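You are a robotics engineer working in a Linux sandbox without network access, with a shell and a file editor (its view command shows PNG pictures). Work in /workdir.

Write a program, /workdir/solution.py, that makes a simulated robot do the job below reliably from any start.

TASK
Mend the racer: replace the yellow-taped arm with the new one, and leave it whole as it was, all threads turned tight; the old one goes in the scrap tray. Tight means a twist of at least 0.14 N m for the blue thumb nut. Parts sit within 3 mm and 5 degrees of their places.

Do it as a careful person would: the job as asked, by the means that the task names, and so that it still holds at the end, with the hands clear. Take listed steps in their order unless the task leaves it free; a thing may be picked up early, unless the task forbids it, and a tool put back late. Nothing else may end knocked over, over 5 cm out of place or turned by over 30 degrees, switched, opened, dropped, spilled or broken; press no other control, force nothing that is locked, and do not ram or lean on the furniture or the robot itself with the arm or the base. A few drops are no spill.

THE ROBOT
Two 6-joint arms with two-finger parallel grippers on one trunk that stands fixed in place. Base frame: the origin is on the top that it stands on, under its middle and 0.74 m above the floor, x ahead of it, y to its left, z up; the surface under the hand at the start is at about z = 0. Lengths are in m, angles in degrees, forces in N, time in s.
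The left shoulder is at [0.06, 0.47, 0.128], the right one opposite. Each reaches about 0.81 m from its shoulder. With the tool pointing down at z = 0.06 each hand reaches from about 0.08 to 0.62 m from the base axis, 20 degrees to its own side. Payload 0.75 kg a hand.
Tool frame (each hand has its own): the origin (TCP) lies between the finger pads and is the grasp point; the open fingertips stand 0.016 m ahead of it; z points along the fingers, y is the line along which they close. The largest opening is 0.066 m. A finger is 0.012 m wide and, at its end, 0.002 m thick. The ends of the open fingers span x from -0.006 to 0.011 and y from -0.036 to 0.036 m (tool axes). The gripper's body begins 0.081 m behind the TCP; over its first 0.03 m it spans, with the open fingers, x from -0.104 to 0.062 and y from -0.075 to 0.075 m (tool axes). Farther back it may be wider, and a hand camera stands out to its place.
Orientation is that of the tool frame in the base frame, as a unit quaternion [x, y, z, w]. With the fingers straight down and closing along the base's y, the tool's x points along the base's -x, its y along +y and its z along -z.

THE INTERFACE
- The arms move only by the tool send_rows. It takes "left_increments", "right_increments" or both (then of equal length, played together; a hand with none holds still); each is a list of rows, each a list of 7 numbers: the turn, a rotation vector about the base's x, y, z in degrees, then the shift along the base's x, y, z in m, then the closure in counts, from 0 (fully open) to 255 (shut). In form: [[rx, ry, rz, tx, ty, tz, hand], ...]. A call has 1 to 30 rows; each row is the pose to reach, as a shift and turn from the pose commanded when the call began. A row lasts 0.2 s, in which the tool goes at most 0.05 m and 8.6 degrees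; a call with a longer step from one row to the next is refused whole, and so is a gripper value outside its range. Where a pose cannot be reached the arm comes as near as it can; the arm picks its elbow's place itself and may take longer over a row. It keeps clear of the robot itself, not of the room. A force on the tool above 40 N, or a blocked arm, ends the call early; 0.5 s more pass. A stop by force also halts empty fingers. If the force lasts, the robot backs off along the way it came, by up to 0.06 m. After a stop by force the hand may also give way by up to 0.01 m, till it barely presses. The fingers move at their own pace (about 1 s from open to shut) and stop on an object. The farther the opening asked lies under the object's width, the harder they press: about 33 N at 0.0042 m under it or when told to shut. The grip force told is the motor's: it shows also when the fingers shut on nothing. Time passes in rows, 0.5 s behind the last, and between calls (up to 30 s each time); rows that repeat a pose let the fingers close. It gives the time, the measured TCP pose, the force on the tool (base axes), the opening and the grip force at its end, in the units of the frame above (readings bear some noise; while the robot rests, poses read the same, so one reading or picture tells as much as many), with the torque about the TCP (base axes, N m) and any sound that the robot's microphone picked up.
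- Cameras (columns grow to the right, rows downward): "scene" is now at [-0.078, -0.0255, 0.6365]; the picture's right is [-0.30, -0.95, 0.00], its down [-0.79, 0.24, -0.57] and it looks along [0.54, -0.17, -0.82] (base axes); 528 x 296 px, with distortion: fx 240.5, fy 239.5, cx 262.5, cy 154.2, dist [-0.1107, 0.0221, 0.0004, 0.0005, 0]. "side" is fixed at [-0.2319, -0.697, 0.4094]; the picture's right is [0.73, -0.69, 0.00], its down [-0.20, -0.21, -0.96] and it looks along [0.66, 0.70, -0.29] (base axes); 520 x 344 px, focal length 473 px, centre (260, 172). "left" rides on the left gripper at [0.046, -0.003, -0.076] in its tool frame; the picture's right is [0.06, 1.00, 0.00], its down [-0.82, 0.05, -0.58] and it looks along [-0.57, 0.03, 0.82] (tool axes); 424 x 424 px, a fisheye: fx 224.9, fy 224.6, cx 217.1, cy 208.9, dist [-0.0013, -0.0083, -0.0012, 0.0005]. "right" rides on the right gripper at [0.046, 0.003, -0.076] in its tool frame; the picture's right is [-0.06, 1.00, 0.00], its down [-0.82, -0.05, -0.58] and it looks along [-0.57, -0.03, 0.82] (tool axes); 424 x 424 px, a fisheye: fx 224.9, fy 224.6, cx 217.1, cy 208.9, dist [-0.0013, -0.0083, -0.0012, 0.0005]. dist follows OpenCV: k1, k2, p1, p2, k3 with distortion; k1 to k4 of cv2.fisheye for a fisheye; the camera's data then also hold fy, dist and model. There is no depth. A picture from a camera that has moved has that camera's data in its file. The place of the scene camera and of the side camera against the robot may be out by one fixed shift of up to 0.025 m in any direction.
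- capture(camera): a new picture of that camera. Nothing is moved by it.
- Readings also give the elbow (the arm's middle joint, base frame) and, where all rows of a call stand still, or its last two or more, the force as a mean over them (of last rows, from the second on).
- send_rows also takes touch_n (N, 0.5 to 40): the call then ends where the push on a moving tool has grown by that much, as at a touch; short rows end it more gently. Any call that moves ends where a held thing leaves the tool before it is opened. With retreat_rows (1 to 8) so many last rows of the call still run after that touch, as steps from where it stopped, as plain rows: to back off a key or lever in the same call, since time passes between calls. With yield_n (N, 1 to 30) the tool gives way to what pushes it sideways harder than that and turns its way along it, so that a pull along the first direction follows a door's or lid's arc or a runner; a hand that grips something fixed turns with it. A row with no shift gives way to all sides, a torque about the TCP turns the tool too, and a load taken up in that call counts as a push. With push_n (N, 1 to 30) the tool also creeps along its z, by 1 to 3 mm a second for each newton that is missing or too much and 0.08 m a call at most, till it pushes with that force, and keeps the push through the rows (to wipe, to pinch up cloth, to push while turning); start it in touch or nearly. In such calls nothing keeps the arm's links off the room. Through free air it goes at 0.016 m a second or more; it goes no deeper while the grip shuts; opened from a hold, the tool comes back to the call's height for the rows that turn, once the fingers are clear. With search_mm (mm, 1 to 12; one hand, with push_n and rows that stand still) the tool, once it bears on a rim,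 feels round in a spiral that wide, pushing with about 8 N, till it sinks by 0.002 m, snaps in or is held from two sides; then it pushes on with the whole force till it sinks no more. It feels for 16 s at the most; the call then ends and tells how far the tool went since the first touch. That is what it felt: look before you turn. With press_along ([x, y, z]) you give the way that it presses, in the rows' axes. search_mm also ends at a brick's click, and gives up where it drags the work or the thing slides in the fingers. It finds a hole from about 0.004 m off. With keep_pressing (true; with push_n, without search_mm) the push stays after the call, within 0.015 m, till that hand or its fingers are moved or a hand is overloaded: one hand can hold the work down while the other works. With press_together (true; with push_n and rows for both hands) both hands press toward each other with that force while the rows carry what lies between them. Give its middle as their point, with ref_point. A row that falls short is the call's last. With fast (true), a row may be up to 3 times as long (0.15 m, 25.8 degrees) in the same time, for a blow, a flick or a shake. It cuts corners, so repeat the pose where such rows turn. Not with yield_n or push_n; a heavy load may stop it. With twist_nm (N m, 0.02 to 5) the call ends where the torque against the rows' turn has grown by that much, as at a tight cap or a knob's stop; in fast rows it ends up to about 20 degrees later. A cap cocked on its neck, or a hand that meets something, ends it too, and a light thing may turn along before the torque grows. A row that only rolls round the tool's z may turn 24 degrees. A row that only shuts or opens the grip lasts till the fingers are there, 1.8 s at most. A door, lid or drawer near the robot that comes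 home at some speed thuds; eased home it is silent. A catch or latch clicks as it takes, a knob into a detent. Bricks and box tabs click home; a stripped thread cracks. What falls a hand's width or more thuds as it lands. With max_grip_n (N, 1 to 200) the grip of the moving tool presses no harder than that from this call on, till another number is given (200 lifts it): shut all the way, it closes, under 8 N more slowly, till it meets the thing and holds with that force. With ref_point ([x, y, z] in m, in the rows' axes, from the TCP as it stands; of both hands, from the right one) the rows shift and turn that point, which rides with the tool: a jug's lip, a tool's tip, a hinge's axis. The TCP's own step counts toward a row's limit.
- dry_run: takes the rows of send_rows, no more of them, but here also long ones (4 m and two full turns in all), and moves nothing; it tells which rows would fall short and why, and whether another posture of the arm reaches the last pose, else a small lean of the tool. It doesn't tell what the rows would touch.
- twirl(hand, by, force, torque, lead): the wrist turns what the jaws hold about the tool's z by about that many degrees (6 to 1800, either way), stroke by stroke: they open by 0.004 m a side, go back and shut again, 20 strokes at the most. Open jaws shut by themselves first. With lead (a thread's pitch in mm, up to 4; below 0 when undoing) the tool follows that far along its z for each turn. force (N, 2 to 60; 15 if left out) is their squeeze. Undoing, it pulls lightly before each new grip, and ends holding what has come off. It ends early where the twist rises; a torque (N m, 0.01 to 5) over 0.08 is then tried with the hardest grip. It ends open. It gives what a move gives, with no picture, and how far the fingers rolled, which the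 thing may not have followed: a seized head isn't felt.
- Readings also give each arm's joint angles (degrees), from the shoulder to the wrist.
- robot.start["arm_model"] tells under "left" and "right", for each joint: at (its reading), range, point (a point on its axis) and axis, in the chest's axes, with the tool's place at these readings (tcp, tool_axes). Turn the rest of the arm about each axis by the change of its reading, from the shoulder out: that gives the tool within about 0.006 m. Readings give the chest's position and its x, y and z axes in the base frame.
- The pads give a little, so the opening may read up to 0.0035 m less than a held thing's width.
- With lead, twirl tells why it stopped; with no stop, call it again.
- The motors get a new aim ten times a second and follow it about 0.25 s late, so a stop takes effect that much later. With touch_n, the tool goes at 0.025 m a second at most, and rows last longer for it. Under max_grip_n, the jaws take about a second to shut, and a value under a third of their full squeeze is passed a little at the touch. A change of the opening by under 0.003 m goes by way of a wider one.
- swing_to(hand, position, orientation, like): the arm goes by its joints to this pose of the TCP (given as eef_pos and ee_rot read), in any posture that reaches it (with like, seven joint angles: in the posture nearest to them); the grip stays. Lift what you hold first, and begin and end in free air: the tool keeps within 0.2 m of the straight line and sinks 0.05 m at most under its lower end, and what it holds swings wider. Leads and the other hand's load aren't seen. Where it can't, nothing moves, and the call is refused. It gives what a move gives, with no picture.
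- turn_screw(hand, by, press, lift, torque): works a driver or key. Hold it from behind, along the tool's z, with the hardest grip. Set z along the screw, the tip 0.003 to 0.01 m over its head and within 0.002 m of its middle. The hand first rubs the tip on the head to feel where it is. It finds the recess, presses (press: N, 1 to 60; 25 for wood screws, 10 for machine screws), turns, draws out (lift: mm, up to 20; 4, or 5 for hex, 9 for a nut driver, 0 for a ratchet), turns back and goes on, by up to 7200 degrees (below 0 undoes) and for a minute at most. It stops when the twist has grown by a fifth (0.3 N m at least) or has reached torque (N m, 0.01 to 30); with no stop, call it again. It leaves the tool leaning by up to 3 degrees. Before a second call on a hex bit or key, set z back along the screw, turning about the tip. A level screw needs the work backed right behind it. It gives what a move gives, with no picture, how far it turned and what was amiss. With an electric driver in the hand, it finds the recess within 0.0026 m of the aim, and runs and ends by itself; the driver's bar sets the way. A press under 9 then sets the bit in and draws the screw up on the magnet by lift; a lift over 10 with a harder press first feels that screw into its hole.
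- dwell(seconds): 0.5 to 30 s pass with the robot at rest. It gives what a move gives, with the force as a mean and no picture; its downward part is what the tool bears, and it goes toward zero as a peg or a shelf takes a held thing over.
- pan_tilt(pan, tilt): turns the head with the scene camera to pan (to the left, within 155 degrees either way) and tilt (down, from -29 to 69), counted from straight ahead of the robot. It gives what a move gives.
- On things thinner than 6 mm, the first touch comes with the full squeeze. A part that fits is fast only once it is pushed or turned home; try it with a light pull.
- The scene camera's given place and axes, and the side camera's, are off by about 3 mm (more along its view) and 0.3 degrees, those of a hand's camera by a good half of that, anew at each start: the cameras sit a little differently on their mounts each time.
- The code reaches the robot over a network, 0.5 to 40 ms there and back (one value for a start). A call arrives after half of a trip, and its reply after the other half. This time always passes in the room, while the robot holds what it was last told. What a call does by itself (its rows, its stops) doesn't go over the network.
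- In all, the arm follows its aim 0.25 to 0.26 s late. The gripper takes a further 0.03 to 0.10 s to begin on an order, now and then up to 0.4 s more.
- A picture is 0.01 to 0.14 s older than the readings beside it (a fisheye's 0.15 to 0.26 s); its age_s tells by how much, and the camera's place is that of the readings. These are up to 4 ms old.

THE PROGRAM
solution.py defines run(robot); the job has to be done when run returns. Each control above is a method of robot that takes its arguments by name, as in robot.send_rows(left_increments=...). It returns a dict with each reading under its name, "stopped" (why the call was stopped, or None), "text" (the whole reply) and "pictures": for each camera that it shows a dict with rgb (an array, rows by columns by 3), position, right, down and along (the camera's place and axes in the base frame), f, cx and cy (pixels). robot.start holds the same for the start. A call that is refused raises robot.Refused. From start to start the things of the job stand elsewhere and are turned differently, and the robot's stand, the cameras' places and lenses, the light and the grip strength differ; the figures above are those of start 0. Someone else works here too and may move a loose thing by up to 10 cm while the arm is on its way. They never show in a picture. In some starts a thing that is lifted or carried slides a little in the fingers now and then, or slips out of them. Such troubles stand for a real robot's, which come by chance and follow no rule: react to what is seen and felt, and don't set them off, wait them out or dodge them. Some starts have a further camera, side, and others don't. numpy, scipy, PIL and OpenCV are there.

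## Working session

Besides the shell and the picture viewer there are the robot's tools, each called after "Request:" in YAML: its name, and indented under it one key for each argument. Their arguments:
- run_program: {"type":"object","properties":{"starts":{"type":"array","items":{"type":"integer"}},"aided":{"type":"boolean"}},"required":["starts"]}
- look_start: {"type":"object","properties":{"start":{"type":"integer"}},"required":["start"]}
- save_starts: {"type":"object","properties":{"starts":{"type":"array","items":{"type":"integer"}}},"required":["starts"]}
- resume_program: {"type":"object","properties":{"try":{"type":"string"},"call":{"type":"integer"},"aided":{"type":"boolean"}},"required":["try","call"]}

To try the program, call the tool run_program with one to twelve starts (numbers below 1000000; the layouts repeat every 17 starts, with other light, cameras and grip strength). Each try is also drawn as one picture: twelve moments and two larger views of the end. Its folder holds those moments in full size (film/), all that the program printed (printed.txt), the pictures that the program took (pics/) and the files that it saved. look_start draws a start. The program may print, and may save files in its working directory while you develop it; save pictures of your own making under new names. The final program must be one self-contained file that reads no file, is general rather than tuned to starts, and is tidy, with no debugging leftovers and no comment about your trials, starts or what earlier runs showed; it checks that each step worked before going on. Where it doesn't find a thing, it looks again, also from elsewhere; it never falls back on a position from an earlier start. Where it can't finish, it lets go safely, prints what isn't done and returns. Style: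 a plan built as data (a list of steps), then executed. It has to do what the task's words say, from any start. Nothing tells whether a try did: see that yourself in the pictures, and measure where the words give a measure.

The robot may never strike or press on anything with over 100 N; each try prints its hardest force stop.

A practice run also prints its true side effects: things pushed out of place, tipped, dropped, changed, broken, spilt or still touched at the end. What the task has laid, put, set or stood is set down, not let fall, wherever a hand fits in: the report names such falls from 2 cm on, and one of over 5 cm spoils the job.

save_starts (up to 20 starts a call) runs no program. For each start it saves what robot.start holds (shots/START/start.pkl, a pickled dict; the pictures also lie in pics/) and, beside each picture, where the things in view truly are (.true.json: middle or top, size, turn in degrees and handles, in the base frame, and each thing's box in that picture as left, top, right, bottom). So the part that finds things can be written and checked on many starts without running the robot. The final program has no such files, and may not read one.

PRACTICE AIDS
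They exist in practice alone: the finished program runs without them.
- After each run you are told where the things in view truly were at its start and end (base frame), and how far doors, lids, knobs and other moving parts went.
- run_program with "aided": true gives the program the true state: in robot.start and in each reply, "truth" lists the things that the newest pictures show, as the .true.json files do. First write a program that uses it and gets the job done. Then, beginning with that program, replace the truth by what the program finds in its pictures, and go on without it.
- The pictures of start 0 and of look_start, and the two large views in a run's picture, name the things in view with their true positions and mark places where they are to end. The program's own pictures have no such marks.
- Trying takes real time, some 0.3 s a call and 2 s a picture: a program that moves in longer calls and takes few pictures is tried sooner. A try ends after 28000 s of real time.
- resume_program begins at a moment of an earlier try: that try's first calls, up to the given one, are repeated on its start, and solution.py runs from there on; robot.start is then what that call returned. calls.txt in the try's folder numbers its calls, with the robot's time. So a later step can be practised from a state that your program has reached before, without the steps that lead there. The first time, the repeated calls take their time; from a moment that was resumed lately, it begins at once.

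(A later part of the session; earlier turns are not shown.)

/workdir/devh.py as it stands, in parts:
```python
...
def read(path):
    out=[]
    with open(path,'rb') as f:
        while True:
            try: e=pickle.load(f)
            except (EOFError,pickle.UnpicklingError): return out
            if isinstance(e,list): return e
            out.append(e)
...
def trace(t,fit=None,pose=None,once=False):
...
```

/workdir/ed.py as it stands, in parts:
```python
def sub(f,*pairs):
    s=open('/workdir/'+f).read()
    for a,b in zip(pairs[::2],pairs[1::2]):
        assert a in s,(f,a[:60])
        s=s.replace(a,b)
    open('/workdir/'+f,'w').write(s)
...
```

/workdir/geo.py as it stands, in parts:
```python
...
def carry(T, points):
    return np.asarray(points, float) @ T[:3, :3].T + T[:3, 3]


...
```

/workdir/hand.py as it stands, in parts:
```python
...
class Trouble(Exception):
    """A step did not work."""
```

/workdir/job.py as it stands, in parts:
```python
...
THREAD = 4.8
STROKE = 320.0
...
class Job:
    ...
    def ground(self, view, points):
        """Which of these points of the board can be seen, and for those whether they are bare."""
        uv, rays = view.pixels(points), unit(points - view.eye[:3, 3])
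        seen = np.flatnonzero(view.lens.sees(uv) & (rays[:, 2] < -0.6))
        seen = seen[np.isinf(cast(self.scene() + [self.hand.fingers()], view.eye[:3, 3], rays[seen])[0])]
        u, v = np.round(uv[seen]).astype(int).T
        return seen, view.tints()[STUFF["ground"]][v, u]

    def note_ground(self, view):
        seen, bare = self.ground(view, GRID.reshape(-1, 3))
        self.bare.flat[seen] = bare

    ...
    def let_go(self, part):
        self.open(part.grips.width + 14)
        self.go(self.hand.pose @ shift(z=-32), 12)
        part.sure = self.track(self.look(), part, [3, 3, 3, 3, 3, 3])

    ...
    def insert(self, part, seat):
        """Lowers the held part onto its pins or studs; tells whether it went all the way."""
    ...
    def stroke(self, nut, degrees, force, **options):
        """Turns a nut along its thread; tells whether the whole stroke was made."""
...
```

```bash
cd /workdir && sed -n 1,340p job.py
```

```text
from hand import *
import devh  # DEV

HEADROOM = 76.0
PITCH = 0.8
THREAD = 4.8
STROKE = 320.0
SQUEEZE = 18
HARDEST = 200
TIGHT = 0.14
CELL = 5.0
GRID = np.moveaxis(np.mgrid[120:520:CELL, -560:560:CELL, BOARD:BOARD + 1], 0, -1)[:, :, 0]


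class Job:
    def __init__(self, robot):
        self.hands = [Hand(robot, side) for side in ("right", "left")]
        self.hand, self.parts = self.hands[0], make_parts()
        self.body, self.around = self.parts["body"], surroundings()
        self.bare = np.zeros(GRID.shape[:2], bool)

    # Seeing

    def scene(self, *without):
        return [(p.solids, p.pose) for p in self.parts.values() if p.local is not None and p not in without]

    def arms(self):
        return [part for part in self.parts.values() if part.base is self.body and part.colour == "teal"]

    def locate(self, view, arms):
        """Brings the racer's pose up to date from its body and these arms; tells whether it was seen well."""
        pose = self.body.pose
        solids = self.body.solids + [solid.moved(arm.local) for arm in arms for solid in arm.solids]
        fit = view.fit(solids, pose, self.scene(self.body, *arms) + [self.hand.fingers()], [2, 2, 0.5, 0.2, 0.2, 1],
                       stages=NEAR if arms else NEAR[2:], prior=shift(*pose[:2, 3]) @ turn("z", heading(pose)))
        trace("body", fit, pose)  # DEV
        seen = fit.share > 0.55 and fit.count > 90
        if seen:
            self.body.put(fit.pose, None)
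        return seen

    def look(self):
        view = self.hand.look()
        self.locate(view, self.arms())
        if not self.load():
            self.note_ground(view)
        return view

    def inspect(self):
        """Looks down on the racer and measures how each part sits on it."""
        self.open(FULL_GAP)
        for yaw in (35, -35, 100):
            view = self.look_at(self.body.place, 105, yaw)
            if view is not None and self.locate(view, []):
                break
        else:
            raise Trouble("the racer is not seen well")
        for part in self.parts.values():
            if part.base is self.body and part.colour != "blue":
                self.track(view, part, [1.5, 1.5, 0.3, 0.3, 0.3, 1.5])
                trace(f"  sits {part.name} {unstep(inv(part.seat) @ part.local)}")  # DEV

    def seated(self, part):
        """Whether the part sits at its place on the racer."""
        if part.base is not self.body:
            return False
        off = inv(part.seat) @ part.local
        return np.linalg.norm(carry(off, part.centre) - part.centre) < 2.5 and np.linalg.norm(unstep(off)[3:]) < 3.5

    def track(self, view, part, spread, axes=np.eye(3), least=0.5):
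        """Refits a part near its known pose; tells whether it was seen there."""
        fit = view.fit(part.solids, part.pose, self.scene(part) + [self.hand.fingers()], spread, axes, WIDE)
        trace(part.name, fit, part.pose)  # DEV
        seen = fit.share > least and fit.count > 12
        if seen:
            part.put(fit.pose, part.base)
        return seen

    def ground(self, view, points):
        """Which of these points of the board can be seen, and for those whether they are bare."""
        uv, rays = view.pixels(points), unit(points - view.eye[:3, 3])
        seen = np.flatnonzero(view.lens.sees(uv) & (rays[:, 2] < -0.6))
        seen = seen[np.isinf(cast(self.scene() + [self.hand.fingers()], view.eye[:3, 3], rays[seen])[0])]
        u, v = np.round(uv[seen]).astype(int).T
        return seen, view.tints()[STUFF["ground"]][v, u]

    def note_ground(self, view):
        seen, bare = self.ground(view, GRID.reshape(-1, 3))
        self.bare.flat[seen] = bare

    def spot(self, view, part, near=None, radius=np.inf, rests=None, hint=None):
        """The best fit of a part anywhere in the picture, or None."""
        def allowed(places):
            inside = (places[:, 0] > 30) & (places[:, 0] < 560)
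            return inside & (near is None or np.linalg.norm(places[:, :2] - near[:2], axis=1) < radius)

        if view is None:
            return None
        others = self.scene(part) * self.hand.calibrated + [self.hand.fingers()]
        best, most = None, 0
        guesses = view.guesses(part.solids, part.colour, rests or part.rests, others, allowed)
        for score, pose in guesses + [(score, hint) for score, _ in guesses[:1] if hint is not None]:
            fit = view.fit(part.solids, pose, others, [8, 8, 8, 8, 8, 8], stages=WIDE)
            trace(f"spot {part.name} {score:.2f}", fit, pose)  # DEV
            merit = fit.share**2 * np.sqrt(fit.count) * (0.5 + score)
            if fit.share > 0.55 and fit.count > 6 and merit > most:
                best, most = fit, merit
        return best

    def look_at(self, place, distance, yaw=0.0, lean=0.0):
        """Looks at a place on the bench from above, leaning out from the shoulder as far as reach demands."""
        outward = place[:2] - self.hand.points[0, :2]
        spot = shift(*place[:2], BOARD) @ turn("z", np.degrees(np.arctan2(outward[1], outward[0])))
        for out in (0, 10, 20, -12, 30, 40, 50):
            for more in (0, -40, 40):
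                goal = spot @ turn("y", -out) @ turn("z", yaw + more) @ turn("y", lean) @ DOWN @ shift(-20, 0, -distance)
                if self.can_stand(self.hand, goal, FULL_GAP, 10):
                    self.travel(goal)
                    return self.look() if self.hand.calibrated else self.hand.look()
        return None

    def hand_for(self, place):
        """The working hand, unless the place is too far for it to look at."""
        return min(self.hands, key=lambda hand: max(np.linalg.norm(place[:2] - hand.points[0, :2]), 810) - (hand is self.hand))

    def find(self, part, last):
        """Searches for a part, from where it should be outward, and makes sure of it from close by."""
        rests = part.rests
        if part.local is not None and np.linalg.norm((last - self.body.place)[:2]) < 130:
            rests = rests + [shift(z=height) @ rests[0] for height in (19, 28)]
        part.base, part.local, part.sure = None, None, False
        places = sorted((np.array([x, y, last[2]]) for x in (170, 360) for y in range(-480, 400, 170)),
                        key=lambda place: np.linalg.norm(place - last))
        for place, yaw in [(last, -40), (last, 70)] + [(place, -20) for place in places]:
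            self.use(self.hand_for(place))
            self.open(FULL_GAP)
            fit = self.spot(self.look_at(place, 200, yaw), part, rests=rests)
            if fit:
                place = carry(fit.pose, part.centre)
                self.use(self.hand_for(place))
                view = self.look_at(place, 85 + np.ptp(part.points, axis=0).max() / 3)
                fit = self.spot(view, part, place, 70, rests, fit.pose)
            if fit:
                part.local, part.sure = fit.pose, True
                return
        part.local = shift(*(last - part.centre))
        raise Trouble(f"the {part.name} is nowhere to be seen")

    # Getting to know the racer and the arms

    def find_racer(self):
        whole = Part("racer", body_solids() + canopy_solids() + [s for a in SLOTS for s in arm_solids(at=turn("z", a))], "orange")
        for y in (-130, 0, -280):
            fit = self.spot(self.look_at(np.array([310, y]), 220, -50), whole)
            if fit and fit.count > 120:
                break
        else:
            raise Trouble("the racer is nowhere to be seen")
        whole.put(fit.pose, None)
        self.calibrate(whole)
        self.body.put(whole.pose, None)
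        view = self.hand.look()
        tape = view.tints()[STUFF["yellow"]].astype(np.float32)
        marks = view.pixels(np.array([carry(whole.pose @ turn("z", a), (57.5, 0, 35.6)) for a in SLOTS]))
        yellow = [cv2.getRectSubPix(tape, (7, 7), tuple(uv)).mean() for uv in marks.tolist()]
        trace(f"tape {yellow}")  # DEV
        if max(yellow) < 0.2:
            raise Trouble("no arm shows yellow tape")
        for name, slot in zip(("arm 1", "arm 2", "arm 3", "old arm"), np.array(SLOTS)[np.argsort(yellow)]):
            self.parts[name].seat = turn("z", slot)
        self.parts["new arm"].seat = self.parts["old arm"].seat
        for part in self.parts.values():
            if part.seat is not None and part.name != "new arm":
                part.base, part.local, part.sure = self.body, part.seat, True

    def calibrate(self, racer):
        """Finds the joints' offsets that make the racer stand level and at one place from all sides."""
        hand, sights, mount = self.hand, [], self.hand.mount
        known = None if self.body.local is None else racer.pose
        for distance, yaw, lean in ((150, -50, 0), (120, 50, 15), (100, 130, 0), (95, -10, -10), (135, -90, 10), (170, 0, 0)):
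            view = self.look_at(racer.place, distance, yaw, lean)
            if view is None:
                continue
            fits = [view.fit(racer.solids, racer.pose, [hand.fingers()], [10, 10, 10, 4, 4, 4], stages=WIDE)]
            if not sights:
                fits.append(self.spot(view, racer, racer.place, 90) or fits[0])
                fits += [view.fit(racer.solids, fit.pose @ turn("z", 180), [hand.fingers()], [3] * 6) for fit in fits]
            fit = max(fits, key=lambda fit: fit.share * fit.count * (known is None or fit.pose[:3, 0] @ known[:3, 0] > 0))
            trace(f"cal {[round(float(f.share), 2) for f in fits]}", fit, racer.pose)  # DEV
            if fit.share < 0.55:
                continue
            sights.append((hand.q, inv(view.eye) @ fit.pose))

            def misfit(x):
                pose = shift(*x[12:15]) @ turn("z", x[15])
                seen = [error(pose, hand.forward(q + x[:6])[0] @ step(x[6:12]) @ mount @ sight) for q, sight in sights]
                return np.r_[(seen / np.repeat([0.4, 0.15], 3)).ravel(), x[:6] / 2.5, x[6:12] / np.repeat([0.3, 0.2], 3), x[14]]

            solved = least_squares(misfit, np.r_[np.zeros(12), fit.pose[:3, 3], heading(fit.pose)])
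            x = solved.x
            trace(f"  x {x} cost {solved.cost:.1f}")  # DEV
            hand.offsets, hand.mount = x[:6], step(x[6:12]) @ mount
            racer.local = shift(*x[12:15]) @ turn("z", x[15])
            if len(sights) == 5:
                break
        if len(sights) < 3:
            raise Trouble("the racer is not seen well enough")
        hand.stand = shift(z=-racer.pose[2, 3]) if known is None else known @ inv(racer.pose)
        racer.local, hand.calibrated = hand.stand @ racer.pose, True

    def use(self, hand):
        """Lets this hand work and sends the other one aside."""
        if hand is not self.hand:
            self.go_home()
            self.hand = hand
        if not hand.calibrated:
            seated = [s.moved(p.local) for p in self.parts.values() if p.base is self.body for s in p.solids]
            racer = Part("racer", self.body.solids + seated, "orange")
            racer.put(self.body.pose, None)
            self.calibrate(racer)

    def go_home(self):
        self.travel(self.hand.resting)

    # Planning

    def clearance(self, points, *without, limit=25.0):
        least = limit
        for solids, pose in self.scene(*without) + [(self.around, np.eye(4))]:
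            local = carry(inv(pose), points)
            least = min(least, *(solid.distance(local, limit) for solid in solids))
        return least

    def can_stand(self, hand, pose, gap, margin, *without):
        return hand.posture(pose) is not None and self.clearance(carry(pose, gripper_points(gap)), *without) > margin

    def can_serve(self, hand, part, pose, grip, held=False):
        """Whether the hand can hold the part so at this pose, and lift it from there."""
        tool, low = pose @ grip, carry(pose, part.points)[:, 2].min()
        gap = part.grips.width + 8
        points = gripper_points(gap)
        return (carry(tool, points)[:, 2] - 8 * (points[:, 2] < -30)).min() > low + 1 \
            and (held or min(s.distance(carry(grip, points), 5) for s in part.solids) > 0.8) \
            and self.can_stand(hand, tool, gap, 0.5, part) \
            and self.can_stand(hand, shift(z=max(HEADROOM - low, 0) + 5) @ tool, gap, 0.5, part)

    def route(self, part, start, goals, fussy):
        """The best hand, grip and goal to take a part from start to one of the goals (the earlier, the better).

        With no start, the part is in the fingers and stays so. A fussy route ends with the grip that suits the part best.
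        """
        held = start is None
        grips, costs = part.grips.poses, part.grips.costs
        if held:
            grips, costs = inv(part.local)[None], (costs + (apart(grips, inv(part.local)) / 6) ** 2).min(keepdims=True) / 3
        picks, puts = (part.pose if held else start) @ grips, np.reshape(goals, (-1, 1, 4, 4)) @ grips
        leans = [tilt(poses @ DOWN) for poses in (picks, puts)]
        cost = costs * (1 if fussy else 0.1) + (leans[0] / 25) ** 2 + (leans[1] / 25) ** 2 + 0.03 * np.arange(len(goals))[:, None]
        fair = (leans[0] < 56) & (leans[1] < 56) & (costs < (4 if fussy else np.inf))
        options = []
        for hand in [self.hand] if held else self.hands:
            stretches, rolls = zip(*(hand.effort(shift(z=20) @ poses) for poses in (picks, puts)))
            total = cost + abs(rolls[1] - rolls[0]) / 60
            total += sum((np.maximum(s - 0.86, 0) / (0.04 if fussy else 0.07)) ** 2 for s in stretches)
            total += sum(np.maximum(abs(roll) - 145, 0) / 5 for roll in rolls)
            total += 2 * (hand is not self.hand) + 2 * (not hand.calibrated)
            options += [(total[g, k], hand, g, k) for g, k in np.argwhere(fair & (held | (stretches[0] < 1)) & (stretches[1] < 1))]
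        takes = {}
        for _, hand, g, k in sorted(options, key=lambda option: option[0])[:1500]:
            if (hand, k) not in takes:
                takes[hand, k] = held or self.can_serve(hand, part, start, grips[k])
            if takes[hand, k] and self.can_serve(hand, part, goals[g], grips[k], held):
                return hand, grips[k], goals[g]
        return None

    def free_poses(self, part, rest, yaws, near, count=120):
        """Poses in which the part lies on bare board with room around it, the nearest first."""
        room = cv2.distanceTransform(np.uint8(np.pad(self.bare, 1)), cv2.DIST_L2, 3)[1:-1, 1:-1] * CELL
        cells = GRID[::4, ::4][room[::4, ::4] > 15]
        poses = []
        for margin in (32, 20):
            for cell in cells[np.argsort(np.linalg.norm(cells - near, axis=1))]:
                for yaw in yaws if len(poses) < count else ():
                    pose = turn("z", yaw) @ rest
                    pose = shift(*(cell - carry(pose, part.centre))[:2]) @ pose
                    points = carry(pose, part.points)
                    i, j = np.clip(np.round((points - GRID[0, 0])[:, :2] / CELL).astype(int), 0, np.array(room.shape) - 1).T
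                    if room[i, j].min() > margin / 2.5 and self.clearance(points, part, limit=margin) >= margin:
                        poses.append(pose)
        return poses

    def parking(self, part):
        """Where the part can be laid aside, close to the racer."""
        return self.free_poses(part, part.rests[0], heading(part.pose) + np.array([0, 90, -90]), self.body.place)

    # Moving

    def load(self):
        return [part for part in self.parts.values() if part.base is self.hand]

    def go(self, goal, pace=25.0, **options):
        if not self.hand.move(goal, pace, **options):
            raise Trouble(f"a move was stopped: {self.hand.reply['stopped']}")

    def raised(self, pose, dip):
        """The pose at travelling height, drawn in toward the shoulder as far as reach demands."""
        pose = shift(z=max(0, HEADROOM - dip - pose[2, 3])) @ pose
        inward = unit(self.hand.points[0, :2] - pose[:2, 3])
        poses = (shift(*(k * inward)) @ pose for k in range(0, 120, 8))
        return next((p for p in poses if self.hand.posture(p) is not None), pose)

    def travel(self, goal):
        """Goes to the goal over everything that stands on the bench."""
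        hand, here = self.hand, self.hand.pose
        if np.abs(error(goal, here) * [1, 1, 0, 1, 1, 1]).max() > 12:
            points = np.vstack([gripper_points(round(hand.gap))] + [carry(part.local, part.points) for part in self.load()])
            dip = min((points @ pose[2, :3]).min() for pose in hand.sweep(hand.needed(goal)))
            here, over = self.raised(here, dip), self.raised(goal, dip)
            if here[2, 3] > hand.pose[2, 3] + 3:
                self.go(here, 15)
            roll = hand.sense * hand.needed(over)[5] - hand.wrist
            if abs(roll) > 50 and tilt(here @ DOWN) < (3 if self.load() else 12):
                hand.roll(roll)
            if over[2, 3] > goal[2, 3] + 3:
                self.go(over)
        self.go(goal)

    def settle(self, goal, within=1.0, pace=10.0):
        """Goes to the goal and corrects till the readings are within so many mm of it."""
        for _ in range(5):
            self.go(goal, pace)
            if np.linalg.norm(error(goal, self.hand.pose) * [1, 1, 0.6, 0.7, 0.7, 0.7]) < within:
                break

    def open(self, gap):
        for part in self.load():
            part.put(part.pose, None)
        if abs(self.hand.gap - gap) > 2:
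            self.hand.set_gap(min(gap, FULL_GAP))
```

```bash
cd /workdir && sed -n 340,670p job.py; cat main.py
```

```text
    def shut(self, part, force=SQUEEZE):
        self.hand.set_gap(0, max_grip_n=force)
        if not -4.5 < self.hand.gap - part.grips.width < 2:
            part.sure = part.base is self.body
            raise Trouble(f"the fingers did not close on the {part.name}")

    def reach_for(self, part, grip, room=18):
        """Brings the open fingers around the part, looking at it on the way."""
        self.travel(part.pose @ grip @ shift(z=-42))
        self.open(part.grips.width + room)
        for back in (20, 0):
            spread = [1, 1, 1, 1, 1, 2] if part.base is self.body else [4, 4, 4, 3, 3, 5]
            if not self.track(self.look(), part, spread) and part.base is None:
                part.sure = False
                raise Trouble(f"the {part.name} is not where it was")
            self.settle(part.pose @ grip @ shift(z=-back), 1.2 + back / 10)

    def check_hold(self, part):
        """Looks where the part sits in the fingers; it may have slid or turned there."""
        hand, before = self.hand, part.pose
        view = self.look()
        if hand.gap < part.grips.width - 7:
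            raise Trouble(f"the {part.name} has slipped out of the fingers")
        if not self.track(view, part, part.grips.play, axes=hand.pose[:3, :3], least=0.65):
            pads, centre = hand.pose @ shift(3, 0, 12), before @ shift(*part.grips.centre)
            guesses = [pads @ shift(x, 0, z) @ turn("y", a) @ inv(pads) @ before
                       for x, z in ((0, 0), (-6, 0), (6, 0), (0, 4)) for a in (0, -15, 15, -35, 35)]
            guesses += [centre @ turn("z", a) @ inv(centre) @ before for a in range(-60, 61, 12)]
            others = self.scene(part) + [hand.fingers()]
            fit = max((view.fit(part.solids, guess, others, [4, 1, 4, 3, 10, 8], hand.pose[:3, :3], WIDE) for guess in guesses),
                      key=lambda fit: fit.share * fit.count)
            trace("hold", fit, before)  # DEV
            if fit.share < 0.5:
                raise Trouble(f"the {part.name} is not seen in the fingers")
            part.put(fit.pose, hand)
        if np.linalg.norm(carry(part.pose, part.points) - carry(before, part.points), axis=1).max() > 6:
            raise Trouble(f"the {part.name} has slid in the fingers")
        return view

    def lift(self, part):
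        """Lifts the gripped part straight off what it sits on."""
        on_racer = np.linalg.norm(part.place - carry(self.body.pose @ part.seat, part.centre)) < 30
        part.put(part.pose, self.hand)
        self.go(shift(z=part.entry + 8 if on_racer else 12) @ self.hand.pose, 6)
        self.check_hold(part)

    def set_down(self, part, goal, into=None):
        """Lowers the held part onto the board or into the tray, if that is still as it was seen."""
        self.travel(shift(z=35) @ goal @ inv(part.local))
        view = self.check_hold(part)
        if into is None:
            seen, bare = self.ground(view, carry(goal, part.points) * [1, 1, 0] + [0, 0, BOARD])
            trace(f"room {len(seen)} {bare.sum()}")  # DEV
            if (~bare).sum() > 0.3 * len(seen) + 8:
                self.note_ground(view)
                raise Trouble(f"the place for the {part.name} is taken")
        else:
            before = into.pose
            into.sure = self.track(view, into, [4, 4, 1, 0.5, 0.5, 4])
            if not into.sure:
                raise Trouble(f"the {into.name} is not where it was")
            goal = shift(*(into.pose - before)[:2, 3]) @ goal
        self.settle(shift(z=9) @ goal @ inv(part.local), 2)
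        self.go(shift(z=-2) @ goal @ inv(part.local), 5, learn=False)
        self.let_go(part)

    def let_go(self, part):
        self.open(part.grips.width + 14)
        self.go(self.hand.pose @ shift(z=-32), 12)
        part.sure = self.track(self.look(), part, [3, 3, 3, 3, 3, 3])

    def recover(self):
        """After a trouble: finds out whether the fingers still hold their part, and draws the hand back."""
        hand = self.hand
        for part in self.load():
            if hand.gap < part.grips.width - 7:
                part.put(part.pose, None)
                part.sure = False
        if not self.load() and hand.closure == 255:
            self.open(hand.gap + 10)
        if hand.pose[2, 3] < 100:
            self.go(self.raised(hand.pose, HEADROOM - hand.pose[2, 3] - 30), 8)

    # Steps

    def survey(self, _):
        """Finds the racer, the tray and the new arm."""
        for hand in self.hands[::-1]:
            hand.swing(hand.resting)
        self.find_racer()
        for name, side in (("tray", 160), ("new arm", -190)):
            self.look_at(self.body.place + [-90, side, 0], 200)
            self.find(self.parts[name], self.body.place + [30, side, 0])

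    def relay(self, part, goals, fussy):
        """A route to a place on the board from which the part can be taken on to the goals."""
        stops = self.free_poses(part, part.rests[0], range(0, 360, 45), self.body.place, 64)
        return self.route(part, part.pose, [stop for stop in stops if self.route(part, stop, goals, fussy)], False)

    def take(self, part, goals, fussy=True):
        """Gets the part into the fingers so that it can be put at one of the goals, and returns that goal."""
        for _ in range(4):
            held = part.base is self.hand
            if not part.sure:
                self.find(part, part.place)
            way = self.route(part, None if held else part.pose, goals, fussy)
            detour = way is None
            if detour:
                way = self.route(part, None, self.parking(part), False) if held else self.relay(part, goals, fussy)
            if way is None:
                break
            hand, grip, goal = way
            trace(f"take {part.name} {hand.side} {detour} {unstep(part.pose @ grip @ DOWN)} {unstep(goal @ grip @ DOWN)}")  # DEV
            if not held:
                self.use(hand)
                self.reach_for(part, grip, 10 if part.colour == "blue" else 18)
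                self.shut(part)
                self.lift(part)
            if not detour:
                return goal
            self.set_down(part, goal)
        raise Trouble(f"no grip takes the {part.name} to its place")

    def park(self, part):
        """Lays a part aside on the board."""
        if not part.sure:
            self.find(part, part.place)
        self.set_down(part, self.take(part, self.parking(part), False))

    def miss(self, part, seat):
        """How far the part's holes lie from their places."""
        off = carry(part.pose, part.holes) - carry(self.body.pose @ seat, part.holes)
        trace(f"miss {off.round(1).tolist()} f {self.hand.reply[self.hand.side + '_force']}", once=True)  # DEV
        return off

    def line_up(self, part, seat, entry):
        """Holds the part over its pins so that a turn of the shoulder alone sinks it onto them; returns that turn."""
        hand = self.hand
        for attempt in range(20):
            self.check_hold(part)
            off = self.miss(part, seat).mean(0) - (0, 0, entry - 1)
            lever = carry(part.pose, part.holes).mean(0) - hand.pose[:3, 3]
            jacobian = hand.forward(hand.q + hand.offsets)[1]
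            slopes = hand.stand[:3, :3] @ jacobian[:3] + np.radians(np.cross((hand.stand[:3, :3] @ jacobian[3:]).T, lever)).T
            sink = -np.eye(6)[1] / slopes[2, 1]
            beside = (off + slopes @ sink * off[2])[:2]
            askew = np.linalg.norm(np.ptp(self.miss(part, seat)[:, :2], axis=0))
            trace(f"beside {beside} askew {askew:.1f}")  # DEV
            if not 2 < off[2] < 7.5 or np.linalg.norm(beside) > 2.5 or askew > 1.4:
                self.go(shift(*-(slopes @ sink * 4.5)[:2], entry + 3.5) @ self.body.pose @ seat @ inv(part.local), 4)
            elif np.linalg.norm(beside) > part.leeway * (1 + attempt / 15):
                hand.nudge(np.r_[0, 0, 0, np.linalg.solve(slopes[:2, 3:5], -0.8 * beside), 0])
            else:
                return sink * (off[2] + 4.5)
        raise Trouble(f"the {part.name} cannot be lined up")

    def insert(self, part, seat):
        """Lowers the held part onto its pins or studs; tells whether it went all the way."""
        entry = part.entry - seat[2, 3]
        self.hand.nudge(self.line_up(part, seat, entry))
        self.check_hold(part)
        if self.miss(part, seat)[:, 2].max() > entry - 1.5:
            return False
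        for height in np.linspace(entry - 5, -1.5, int(entry / 8) + 2)[1:]:
            self.go(shift(z=height) @ self.body.pose @ seat @ inv(part.local), 3, learn=False)
            self.check_hold(part)
            if self.miss(part, seat)[:, 2].max() > max(height + 4, 2):
                return False
        return True

    def bring(self, part, seats):
        """Takes a part and lowers it onto one of these seats, without letting go; returns that seat."""
        goal = self.take(part, [self.body.pose @ seat for seat in seats])
        seat = min(seats, key=lambda seat: apart(goal, self.body.pose @ seat))
        for _ in range(4):
            self.travel(shift(z=part.entry + 12 - seat[2, 3]) @ self.body.pose @ seat @ inv(part.local))
            self.hand.sounds.clear()
            if self.insert(part, seat):
                return seat
        raise Trouble(f"the {part.name} does not go onto its place")

    def leave(self, part, seat):
        """Lets go of a part on the racer and sees that it stays on its seat."""
        self.let_go(part)
        if not part.sure or np.abs(self.miss(part, seat)).max() > 3:
            raise Trouble(f"the {part.name} has not stayed at its place")
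        part.base, part.local = self.body, seat

    def check_seat(self, part):
        self.inspect()
        if not self.seated(part):
            raise Trouble(f"the {part.name} sits askew")

    def mount(self, part):
        """Puts an arm or the plate in its place, unless it sits there."""
        if not self.seated(part):
            self.leave(part, self.bring(part, [part.seat]))
            self.check_seat(part)

    def snap_on(self, part):
        """Puts the canopy on and pushes till it is heard to snap."""
        self.bring(part, [part.seat])
        for depth in (4, 7, 10):
            if not self.hand.sounds:
                self.go(shift(z=-depth) @ self.body.pose @ inv(part.local), 3, learn=False)
        if not self.hand.sounds:
            raise Trouble(f"the {part.name} does not snap on")
        self.leave(part, part.seat)
        self.check_seat(part)

    def start_nut(self, nut):
        """Sets a nut on the end of its stud's thread."""
        self.leave(nut, self.bring(nut, [nut.seat @ shift(z=THREAD) @ turn("z", a) for a in range(0, 360, 45)]))

    def over_stud(self, nut, roll, inset=1.0):
        """The tool's pose around a nut on its stud, with the wrist at this angle."""
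        yaw = heading(self.hand.pose @ DOWN) + self.hand.wrist - roll
        return shift(*carry(nut.pose, (0, 0, 42.8 + TIP))) @ turn("z", yaw) @ DOWN @ shift(-inset)

    def straddle(self, nut, roll):
        """Brings the open fingers to just above a nut on its stud."""
        hand, grip, _ = self.route(nut, nut.pose, [nut.pose], True)
        self.use(hand)
        self.travel(nut.pose @ grip @ shift(z=-25))
        self.open(nut.grips.width + 6)
        hand.roll(roll - hand.wrist)
        self.look()
        self.settle(self.over_stud(nut, roll) @ shift(z=-12), 1.5)

    def regrip(self, nut, roll, force, inset=1.0):
        """Opens, rolls the wrist to this angle, measures the nut's height and takes it again, centred on the stud."""
        hand = self.hand
        self.open(nut.grips.width + 6)
        hand.roll(roll - hand.wrist)
        height = nut.local[2, 3]
        self.track(self.look(), nut, [0.1, 0.1, 2, 0.1, 0.1, 0.1])
        trace(f"height {nut.local[2, 3]:.2f} model {height:.2f}")  # DEV
        nut.local = nut.seat @ shift(z=np.clip((height + nut.local[2, 3]) / 2, 0, THREAD))
        goal = self.over_stud(nut, roll, inset)
        trace(f"regrip {error(goal, hand.pose)[:3]}")  # DEV
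        if np.linalg.norm(error(goal, hand.pose) * [1, 1, 0.6, 0.5, 0.5, 0]) > 1.3:
            self.settle(goal, 1.3)
        self.shut(nut, force)

    def stroke(self, nut, degrees, force, **options):
        """Turns a nut along its thread; tells whether the whole stroke was made."""
        hand = self.hand
        self.regrip(nut, -degrees / 2, force)
        before = hand.wrist
        whole = hand.roll(degrees, **options)
        nut.local = nut.local @ shift(z=PITCH * (before - hand.wrist) / 360)
        trace(f"stroke {hand.wrist - before:.0f} gap {hand.gap:.1f} mz {hand.twist} {whole}")  # DEV
        return whole

    def unscrew(self, nut):
        """Turns a nut off its thread and lays it aside."""
        if nut.base is self.body:
            self.straddle(nut, STROKE / 2)
            for strokes in range(1, 15):
                self.stroke(nut, -STROKE, SQUEEZE)
                if strokes * STROKE > 360 * (THREAD / PITCH + 1) and nut.local[2, 3] > THREAD:
                    break
            else:
                raise Trouble(f"the {nut.name} does not come off")
            nut.local = nut.seat @ shift(z=THREAD)
            self.lift(nut)
        self.park(nut)

    def run_down(self, nut):
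        """Turns a nut till it bears on the plate."""
        self.straddle(nut, -STROKE / 2)
        for _ in range(12):
            if not self.stroke(nut, STROKE, 26, twist_nm=0.06) and nut.local[2, 3] < 0.8:
                return
        raise Trouble(f"the {nut.name} does not run down its stud")

    def tighten(self, nut):
        """Turns a nut on in small steps till the twist, less the wrist's own friction, is well over what is asked."""
        hand, twists = self.hand, [0, 0, 0]

        def small_step():
            hand.roll(8)
            return hand.twist

        self.open(nut.grips.width + 6)
        hand.roll(-32 - hand.wrist)
        friction = np.mean([small_step() for _ in range(6)])
        for _ in range(5):
            self.regrip(nut, -32, HARDEST, inset=2.0)
            trace(f"yaw {devh.yaw(nut)}")  # DEV
            for _ in range(8):
                twists.append(small_step() - friction)
                if hand.gap < nut.grips.width - 4 or sorted(twists)[-3] > 2 * TIGHT:
                    break
            trace(f"twists {friction:.3f} {np.round(twists[-8:], 2)} gap {hand.gap:.1f}")  # DEV
            if sorted(twists)[-3] > 2 * TIGHT:
                break
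        self.let_go(nut)
        trace(f"yaw {devh.yaw(nut)}")  # DEV
        if sorted(twists)[-3] < TIGHT:
            raise Trouble(f"the {nut.name} does not get tight")

    def scrap(self, part):
        """Lays a part into the scrap tray."""
        tray = self.parts["tray"]
        if not tray.sure:
            for held in self.load():
                self.park(held)
            self.find(tray, tray.place)
        floor = shift(*tray.pose[:2, 3], 4) @ turn("z", heading(tray.pose))
        goals = [floor @ shift(x) @ turn("z", yaw) @ shift(-carry(rest, part.centre)[0]) @ rest
                 for rest in part.rests[:2] for x in (0, -16, 16) for yaw in (0, 180, -12, 168, 12, 192)]
        self.set_down(part, self.take(part, goals, False), tray)
        if not part.sure:
            self.find(part, part.place)
        if np.any(np.abs(carry(inv(tray.pose) @ part.pose, part.points)[:, :2]) > (86, 42)):
            raise Trouble(f"the {part.name} does not lie in the tray")

    def withdraw(self, _=None):
        """Lays down what is held and takes the hand away from the bench."""
        for part in self.load():
            self.park(part)
        self.go_home()
from job import *

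PLAN = [
    ("find the racer, the tray and the new arm", Job.survey, "body"),
    ("take off the canopy", Job.park, "canopy"),
    ("take off the front nut", Job.unscrew, "front nut"),
    ("take off the rear nut", Job.unscrew, "rear nut"),
    ("take off the clamp plate", Job.park, "plate"),
    ("lay the taped arm in the scrap tray", Job.scrap, "old arm"),
    ("put in the new arm", Job.mount, "new arm"),
    *[(f"see that {arm} sits on its pins", Job.mount, arm) for arm in ("arm 1", "arm 2", "arm 3")],
    ("put on the clamp plate", Job.mount, "plate"),
    ("set the front nut on its stud", Job.start_nut, "front nut"),
    ("run the front nut down", Job.run_down, "front nut"),
    ("set the rear nut on its stud", Job.start_nut, "rear nut"),
    ("run the rear nut down", Job.run_down, "rear nut"),
    ("turn the front nut tight", Job.tighten, "front nut"),
    ("turn the rear nut tight", Job.tighten, "rear nut"),
    ("put on the canopy", Job.snap_on, "canopy"),
    ("take the hand away", Job.withdraw, "body"),
]
TRIES = 6


def carry_out(robot, job, words, action, name):
    """Does one step, and tries it again after a trouble. Tells whether it was done."""
    for attempt in range(TRIES):
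        try:
            if attempt:
                job.recover()
            action(job, job.parts[name])
            return True
        except (Trouble, robot.Refused) as trouble:
            print(f"{words}: {trouble}") if attempt == TRIES - 1 else None
            trace(f"TROUBLE {words}: {trouble}")  # DEV
    return False


@devh.guard  # DEV
def run(robot):
    job = Job(robot)
    for number, entry in enumerate(PLAN):
        if not carry_out(robot, job, *entry):
            carry_out(robot, job, *PLAN[-1])
            print("Not done:", "; ".join(words for words, _, _ in PLAN[number:-1]))
            return
        devh.checkpoint(job, entry[0], number + 1)  # DEV
    print("The racer is mended.")
```

```bash
cd /workdir && cat devh.py build.py ed.py seg.sh dv.py t11.py tp.py tt.py
```

```text
"""development harness: logs calls, pictures and fits"""
import pickle,time,cv2,numpy as np,os,traceback
import sight
np.set_printoptions(precision=2,suppress=True,linewidth=180)
class Stream:
    def __init__(s,f): s.f=f; s.shots=0
    def append(s,e):
        s.shots+=e.get('kind')=='shot'
        with open(s.f,'ab') as f: pickle.dump(e,f)
def read(path):
    out=[]
    with open(path,'rb') as f:
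        while True:
            try: e=pickle.load(f)
            except (EOFError,pickle.UnpicklingError): return out
            if isinstance(e,list): return e
            out.append(e)
LOG=Stream('log.pkl'); FITS=Stream('fits.pkl')
class Proxy:
    def __init__(s,robot): s._r=robot; s.start=robot.start; s.Refused=robot.Refused; s.n=0; s.n0=0; CUR[0]=s; s.truth=None; s.shots=0
    def __getattr__(s,name):
        f=getattr(s._r,name)
        def g(**k):
            o=f(**k); s.n+=1
            e=dict(kind=name,k=k,n=s.n+s.n0,o={a:b for a,b in o.items() if a!='pictures'})
            if name=='capture':
                e.update(kind='shot',cam=k['camera'],tag=f'c{s.n+s.n0}',pic=dict(o['pictures'][k['camera']]),truth=o.get('truth'),o=s.__dict__.get('last',s.start)); s.truth=o.get('truth')
                e['o']={a:b for a,b in e['o'].items() if a!='pictures'}; s.shots+=1
            elif 'time_s' in o: s.last=o
            if name!='capture' and (o.get('stopped') or extra(o)): trace(f'! {name} {extra(o)}')
            LOG.append(e); return o
        return g
def extra(o):
    return [l[:200] for l in o['text'].split('\n') if not l.startswith(('time_s','left_','right_','chest','head pan')) and 'joints allow' not in l]
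def patch(View):
    f0=View.fit; i0=View.__init__
    def init(self,*a,**k):
        i0(self,*a,**k); self.idx=LOG.shots-1
    def fit(self,solids,*a,**k):
        self.last=None; r=f0(self,solids,*a,**k)
        if self.last is not None and (k.get('stages') is None or k['stages'][-1][1]<1.1): FITS.append(dict(idx=self.idx,uv=self.last['uv'].astype(np.float32),sc=self.last['sc'].astype(np.float32),share=r.share,count=r.count,pose=r.pose,eye=self.eye,n=len(solids)))
        return r
    View.fit=fit; View.__init__=init
def save():
    trace(f'cpu {time.process_time():.0f}')

TRACE=[]; STATE={}; CUR=[None]
def trace(t,fit=None,pose=None,once=False):
    if once and TRACE and TRACE[-1].endswith(t): return
    from geo import unstep,Rotation
    r=CUR[0]; n=f"{r.n+r.n0:4d} {r.__dict__.get('last',r.start)['time_s']:6.1f} " if r else ''
    if fit is not None:
        d=Rotation.from_matrix(fit.pose[:3,:3]@pose[:3,:3].T).as_rotvec(degrees=True)
        t+=f" {fit.share:.2f}/{fit.count:.0f} at {unstep(fit.pose).round(1)} by {(fit.pose[:3,3]-pose[:3,3]).round(1)} {d.round(1)}".replace('  ',' ').replace('  ',' ')
    TRACE.append(n+t)
    with open('trace.txt','a') as f: f.write(n+t+'\n')
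def key(o): return f"{o['time_s']:.1f}_"+'_'.join(f'{v:.3f}' for v in list(o['right_eef_pos'])+list(o['left_eef_pos']))
def checkpoint(job,name,k=None):
    r=CUR[0]; o=r.dwell(seconds=0.5)
    for h in job.hands: h.robot=None
    s=pickle.dumps(job)
    for h in job.hands: h.robot=r
    trace(f'=== {name}')
    pickle.dump((s,r.n+r.n0,k),open(f'ck_{key(o)}.pkl','wb'))
def restore(robot):
    import glob
    if robot.start['time_s']<1: return None,0
    vec=lambda k:np.array(list(map(float,k.split('_'))))*[.002,1,1,1,1,1,1]
    f=min(sorted(glob.glob('/workdir/runs/*/ck_*.pkl'))[::-1],key=lambda f:abs(vec(os.path.basename(f)[3:-4])-vec(key(robot.start))).max())
    trace(f'restored {f} for {key(robot.start)}')
    s,robot.n0,k=pickle.load(open(f,'rb')); job=pickle.loads(s)
    for h in job.hands: h.robot=robot
    import parts
    for n,p in parts.make_parts().items():
        q=job.parts[n]
        for a,v in p.__dict__.items():
            if a not in ('base','local','sure','seat') or a not in q.__dict__: setattr(q,a,v)
    return job,k

def guard(f):
    def run(robot):
        robot=Proxy(robot)
        try: f(robot)
        except Exception as e:
            trace(traceback.format_exc()); print('EXC',repr(e)[:200])
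        finally: save()
    return run

def true(part,name):
    t=[x for x in CUR[0].truth or [] if name in x['name'] and 'centre' in x]
    return min(t,key=lambda x:np.linalg.norm(np.array(x['centre'])*1000-part.place)) if t else None
def yaw(nut):
    t=true(nut,'nut'); return t and t['yaw']
"""build.py [dev]: writes solution.py"""
import sys,re
dev='dev' in sys.argv
if dev:
    open('/workdir/solution.py','w').write("import sys; sys.path.insert(0,'/workdir')\nfrom main import run\nimport devh,sight\ndevh.patch(sight.View)\n"); sys.exit()
out=[open('/workdir/head.txt').read().rstrip('\n')+'\n\n']
for m in ('geo','sight','parts','hand','job','main'):
    L=[l for l in open(f'/workdir/{m}.py').read().split('\n') if not l.rstrip().endswith('# DEV') and not re.match(r'from (geo|sight|parts|hand|job) import',l)]
    out.append('\n'.join(L).strip('\n')+'\n\n\n')
s=re.sub(r'\n{4,}','\n\n\n',''.join(out)).rstrip('\n')+'\n'
open('/workdir/solution.py','w').write(s)
def sub(f,*pairs):
    s=open('/workdir/'+f).read()
    for a,b in zip(pairs[::2],pairs[1::2]):
        assert a in s,(f,a[:60])
        s=s.replace(a,b)
    open('/workdir/'+f,'w').write(s)
def block(f,start,end,new):
    s=open('/workdir/'+f).read(); a=s.index(start); b=s.index(end,a+1) if end else len(s)
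    open('/workdir/'+f,'w').write(s[:a]+new+s[b:])
#!/bin/bash
# seg.sh run from to [exclude]
awk -v a=$2 -v b=$3 '$1+0>=a && $1+0<=b' /workdir/runs/$1/trace.txt | grep -v "  x \[\| body ${4:+\\|$4}" | sed 's/-0\. /0 /g; s/  */ /g; s/\[ /[/g; s/\. / /g' | awk '{k=$0; sub(/^ *[0-9]+ [0-9.]+ /,"",k); if(k!=p) print; p=k}' | cut -c1-${W:-140}
from devh import read
import pickle,glob,sys,cv2,numpy as np
from mont import mont
def run(n): return sorted(glob.glob(f'/workdir/runs/{n:03d}_*'))[0]
def shots(n,cam=None):
    return [e for e in read(run(n)+'/log.pkl') if e['kind']=='shot' and (cam is None or e['cam']==cam)]
def show(n,idx,cols=3,scale=1.5,crop=None,out='a'):
    S=shots(n); ims=[]
    for i in idx:
        im=np.ascontiguousarray(S[i]['pic']['rgb'][...,::-1])
        if crop: im=im[crop[1]:crop[3],crop[0]:crop[2]]
        im=cv2.resize(im,None,fx=scale,fy=scale,interpolation=cv2.INTER_CUBIC)
        cv2.putText(im,f"{i} {S[i]['tag']}",(4,16),0,0.55,(255,0,255),1); ims.append(im)
    mont(ims,f'/workdir/v/{out}.png',cols,1)
from geo import *
np.set_printoptions(precision=2,suppress=True,linewidth=180)
def Tread(o,h='right'):
    T=shift(*np.array(o[h+'_eef_pos'])*1000);T[:3,:3]=Rotation.from_quat(o[h+'_ee_rot']).as_matrix();return T
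def Tcam(p):
    T=shift(*np.array(p['position'])*1000);T[:3,:3]=Rotation.from_matrix(np.c_[p['right'],p['down'],p['along']]).as_matrix();return T
def starts():
    import os
    return {int(k):pickle.load(open(f'/workdir/shots/{k}/start.pkl','rb')) for k in sorted(os.listdir('/workdir/shots'),key=int)}
def draw(rgb,lns,scale=3,crop=(0,0,424,424),name=''):
    im=cv2.resize(np.ascontiguousarray(np.clip(rgb,0,255).astype(np.uint8)[...,::-1]),None,fx=scale,fy=scale,interpolation=cv2.INTER_CUBIC)
    for ln in lns:
        for k,uv in enumerate(ln['uv']):
            good='sc' not in ln or ln['sc'][k]>.2
            cv2.circle(im,tuple(np.round(((uv+.5)*scale-.5)*8).astype(int)),7,(0,255,255) if good else (255,0,255),-1,cv2.LINE_AA,3)
    im=im[int(crop[1]*scale):int(crop[3]*scale),int(crop[0]*scale):int(crop[2]*scale)].copy()
    cv2.putText(im,name,(4,16),0,0.55,(255,0,255),1)
    return im
def showfits(n,idx,cols=3,scale=1.8,crop=(50,0,384,290),out='a'):
    d=run(n) if isinstance(n,int) else sorted(glob.glob(f'/workdir/runs/*{n}'))[-1]
    S=[e for e in read(d+'/log.pkl') if e['kind']=='shot']; F=read(d+'/fits.pkl'); ims=[]
    for i in idx:
        if isinstance(i,str): i=[k for k,s in enumerate(S) if int(s['tag'][1:])>=int(i)][0]
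        i%=len(S); f=[x for x in F if x['idx']==i]
        ims.append(draw(S[i]['pic']['rgb'],f[-3:],scale,crop if S[i]['cam']!='scene' else (0,0,528,296),f"{i} {S[i]['tag']} "+' '.join(f"{x['share']:.2f}/{x['count']:.0f}" for x in f[-3:])))
    mont(ims,f'/workdir/v/{out}.png',cols,1)
import sys,time,pickle,glob; from job import *
import devh
np.set_printoptions(precision=1,suppress=True,linewidth=180)
class R: start={'time_s':2}
def ck(d,k):
    f=sorted(glob.glob(f'/workdir/runs/{d}/ck_*.pkl'),key=lambda f:float(f.split('ck_')[1].split('_')[0]))[k]
    job=pickle.loads(pickle.load(open(f,'rb'))[0])
    for n,p in make_parts().items():
        q=job.parts[n]
        for a,v in p.__dict__.items():
            if a not in ('base','local','sure','seat') or a not in q.__dict__: setattr(q,a,v)
    return job
def tray_goals(j,part):
    tray = j.parts["tray"].pose
    floor = shift(*tray[:2, 3], 4) @ turn("z", heading(tray))
    return [floor @ shift(x) @ turn("z", yaw) @ shift(-carry(rest, part.centre)[0]) @ rest
                 for rest in part.rests[:2] for x in (0, -16, 16) for yaw in (0, 180, -12, 168, 12, 192)]
if __name__=='__main__':
    for d in ('015_start0','015_start14'):
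        j=ck(d,4); p=j.parts['old arm']; t=time.time()
        h,g,goal=j.route(p,p.pose,tray_goals(j,p),False)
        for T in (p.pose@g,goal@g): print(h.side,unstep(T@DOWN),h.posture(T),h.effort(T),time.time()-t)
"""tp.py run name from to: truth of a thing per picture"""
import sys,numpy as np
from devh import read
L=read(f'/workdir/runs/{sys.argv[1]}/log.pkl'); a,b=int(sys.argv[3]),int(sys.argv[4]); last=None
for e in L:
    if e['kind']=='shot' and a<=e['n']<=b:
        v=[(np.round(np.array(t['centre'])*1000).astype(int).tolist(),int(t['yaw']),t.get('tilt')) for t in e['truth'] or [] if sys.argv[2] in t['name'] and 'centre' in t]
        if v!=last: print(e['n'],*v)
        last=v
"""print truth changes over a run: tt.py run [name filter]"""
import pickle,sys,numpy as np
from devh import read
L=read(f'/workdir/runs/{sys.argv[1]}/log.pkl')
flt=sys.argv[2:] or ['']
seen=[]
for e in L:
    if e['kind']!='shot' or not e.get('truth'): continue
    out=[]
    for t in e['truth']:
        if 'centre' not in t or not any(f in t['name'] for f in flt): continue
        v=np.r_[np.array(t['centre'])*1000,t['yaw'],t.get('tilt',0)]
        old=[s for s in seen if s[0]==t['name']]
        if any(abs(s[1]-v).max()<=2.01 for s in old): continue
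        seen.append((t['name'],v)); out.append(f"{t['name'][-10:]} {v.round().astype(int).tolist()}")
    if out: print(e['tag'],'; '.join(out))
```

```bash
cd /workdir && cat > /tmp/e1.py <<'EOF'
import sys; sys.path.insert(0,'/workdir')
from ed import *
sub('job.py',
"""            if not self.stroke(nut, STROKE, 26, twist_nm=0.06) and nut.local[2, 3] < 0.8:
                return
        raise""","""            if not self.stroke(nut, STROKE, 26, twist_nm=0.06) and nut.local[2, 3] < 2:
                return self.let_go(nut)
        raise""",
"nut.local[2, 3] > THREAD:","nut.local[2, 3] > THREAD - 1:",
"""        if into is None:
            seen, bare = self.ground(view, carry(goal, part.points) * [1, 1, 0] + [0, 0, BOARD])
            trace(f"room {len(seen)} {bare.sum()}")  # DEV
            if (~bare).sum() > 0.3 * len(seen) + 8:
                self.note_ground(view)
                raise Trouble(f"the place for the {part.name} is taken")
        else:
""","""        if into:
""")
EOF
python3 /tmp/e1.py; grep -n "TROUBLE\|cpu\| ! \|===\|Error" runs/028_start2/trace.txt | cut -c1-170 | head -60; cat t7.py; python3 - <<'EOF'
import sys; sys.path.insert(0,'/workdir')
from devh import read
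L=read('/workdir/runs/028_start2/log.pkl')
e=[e for e in L if e['kind']=='shot'][40]
for t in e['truth']: print({k:v for k,v in t.items()})
EOF
```

```text
44:  32   63.3 === find the racer, the tray and the new arm
50:  41   78.6 ! send_rows ['heard: pop']
58:  52   92.9 === take off the canopy
108: 119  210.2 === take off the front nut
153: 176  310.3 TROUBLE take off the rear nut: the rear nut has slid in the fingers
158: 180  319.1 TROUBLE take off the rear nut: the rear nut has slid in the fingers
165: 190  333.9 === take off the rear nut
178: 212  367.1 === take off the clamp plate
202: 247  424.7 === lay the taped arm in the scrap tray
245: 281  476.4 === put in the new arm
246: 282  477.4 === see that arm 1 sits on its pins
247: 283  478.4 === see that arm 2 sits on its pins
248: 284  479.4 === see that arm 3 sits on its pins
298: 322  524.8 === put on the clamp plate
337: 355  562.2 === set the front nut on its stud
378: 405  664.7 ! send_rows ['stopped in row 3 (right hand): the torque grew by the amount asked; the commanded pose is now the measured one']
380: 406  665.7 === run the front nut down
384: 411  673.2 TROUBLE set the rear nut on its stud: the rear nut is not where it was
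385: 414  678.4 ! send_rows ['right hand out of reach, approached as far as the arm can: row 4 (row 4: the arm is stretched; short by 0.002 m and 4.0 degrees)']
386: 414  678.4 TROUBLE set the rear nut on its stud: the arm fell short
410:TypeError: 'NoneType' object is not subscriptable
412: 414  678.4 cpu 52
from hand import *
from dv import *
import sys,json,time
S=starts(); ims=[]
class R: pass
racer=body_solids()+canopy_solids()+[s for a in SLOTS for s in arm_solids(False,turn('z',a))]
arm=arm_solids()
rests=[resting(arm,0,-13),shift(z=0),resting(arm,93,-8),resting(arm,-93,-8)]
for k in map(int,sys.argv[1:]):
    r=R(); r.start=S[k]; h=Hand(r,'right'); t0=time.time()
    v=View(S[k]['pictures']['right'],h.pose@h.mount)
    ok=lambda p:(p[:,0]>60)&(p[:,0]<530)&(abs(p[:,1])<600)
    G=v.guesses(racer,'orange',[np.eye(4)],[h.fingers()],ok); t1=time.time()
    F=[(v.fit(racer,p,[h.fingers()],[20,20,15,5,5,10],stages=WIDE),v.last) for s,p in G]
    if not F: print(k,'none'); continue
    f,l=max(F,key=lambda f:f[0].count); D=f.pose
    G2=v.guesses(arm,'teal',[shift(z=D[2,3])@x for x in rests],[h.fingers(),(racer,D)],ok); t2=time.time()
    F2=[(v.fit(arm,p,[h.fingers(),(racer,D)],[10,10,12,10,10,10],stages=WIDE),v.last) for s,p in G2]
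    print(k,[(round(float(s),2),round(float(x[0].share),2),int(x[0].count)) for (s,_),x in zip(G,F)],unstep(D).round(),'|',[(round(float(s),2),round(float(x[0].share),2),int(x[0].count)) for (s,_),x in zip(G2,F2)],f'{t1-t0:.1f} {time.time()-t1:.1f}')
    L=[l]+([max(F2,key=lambda f:f[0].count*f[0].share)[1]] if F2 else [])
    ims.append(draw(v.rgb,L,1.0,(0,0,424,260),str(k)))
mont(ims,'v/a.png',4,1)
{'name': 'arm', 'centre': [0.378, -0.123, 0.038], 'size': [0.102, 0.03, 0.057], 'yaw': -45.0, 'tilt': 0, 'foot_top_z': [0.009, 0.066]}
{'name': 'arm', 'centre': [0.378, -0.028, 0.038], 'size': [0.102, 0.03, 0.057], 'yaw': 45.0, 'tilt': 0, 'foot_top_z': [0.009, 0.066]}
{'name': 'arm', 'centre': [0.283, -0.029, 0.038], 'size': [0.102, 0.03, 0.057], 'yaw': 136.0, 'tilt': 0, 'foot_top_z': [0.009, 0.066]}
{'name': 'arm', 'centre': [0.424, -0.27, 0.038], 'size': [0.102, 0.03, 0.057], 'yaw': 55.0, 'tilt': 0, 'foot_top_z': [0.009, 0.066]}
{'name': 'silver clamp plate', 'centre': [0.331, -0.076, 0.041], 'size': [0.044, 0.116, 0.014], 'yaw': -90.0, 'tilt': 0, 'foot_top_z': [0.034, 0.049]}
{'name': 'blue thumb nut', 'centre': [0.316, 0.014, 0.016], 'size': [0.022, 0.021, 0.014], 'yaw': -149.0, 'tilt': 0, 'foot_top_z': [0.009, 0.023]}
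{'name': 'blue thumb nut', 'centre': [0.278, 0.055, 0.055], 'size': [0.022, 0.021, 0.014], 'yaw': -62.0, 'tilt': 20, 'foot_top_z': [0.045, 0.066]}
{'name': 'orange canopy', 'centre': [0.294, -0.225, 0.023], 'size': [0.044, 0.124, 0.027], 'yaw': -90.0, 'tilt': 0, 'foot_top_z': [0.009, 0.036]}
{'name': 'yellow-taped arm', 'centre': [0.283, -0.123, 0.038], 'size': [0.102, 0.03, 0.057], 'yaw': -135.0, 'tilt': 0, 'foot_top_z': [0.009, 0.066]}
{'name': 'scrap', 'top': [0.42, 0.13, 0.013], 'size': [0.164, 0.074], 'yaw': -90.0}
{'name': 'racer body', 'centre': [0.335, -0.076, 0.034], 'size': [0.066, 0.196, 0.05], 'yaw': -90.0, 'tilt': 0, 'foot_top_z': [0.009, 0.059]}
{'name': 'green repair board', 'centre': [0.33, -0.075, 0.014], 'size': [0.6, 0.28, 0.028], 'yaw': -90.0, 'tilt': 0, 'foot_top_z': [0.0, 0.028]}
{'name': 'scrap tray', 'centre': [0.42, 0.13, 0.023], 'size': [0.17, 0.08, 0.028], 'yaw': -90.0, 'tilt': 0, 'foot_top_z': [0.009, 0.037]}
{'name': 'landing pad', 'centre': [0.366, 0.42, 0.001], 'corners': [[0.209, 0.587, 0.001], [0.205, 0.26, 0.001], [0.535, 0.262, 0.001], [0.53, 0.475, 0.01]], 'top_z': 0.012, 'own_corners': [[0.209, 0.587, 0.001], [0.205, 0.26, 0.001], [0.535, 0.262, 0.001], [0.425, 0.443, 0.001]], 'lies_open': 0.88}
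{'name': 'racer leaflet', 'centre': [0.602, -0.066, 0.133], 'size': [0.42, 0.193, 0.265], 'yaw': -89.0, 'tilt': 0, 'foot_top_z': [0.0, 0.265]}
```

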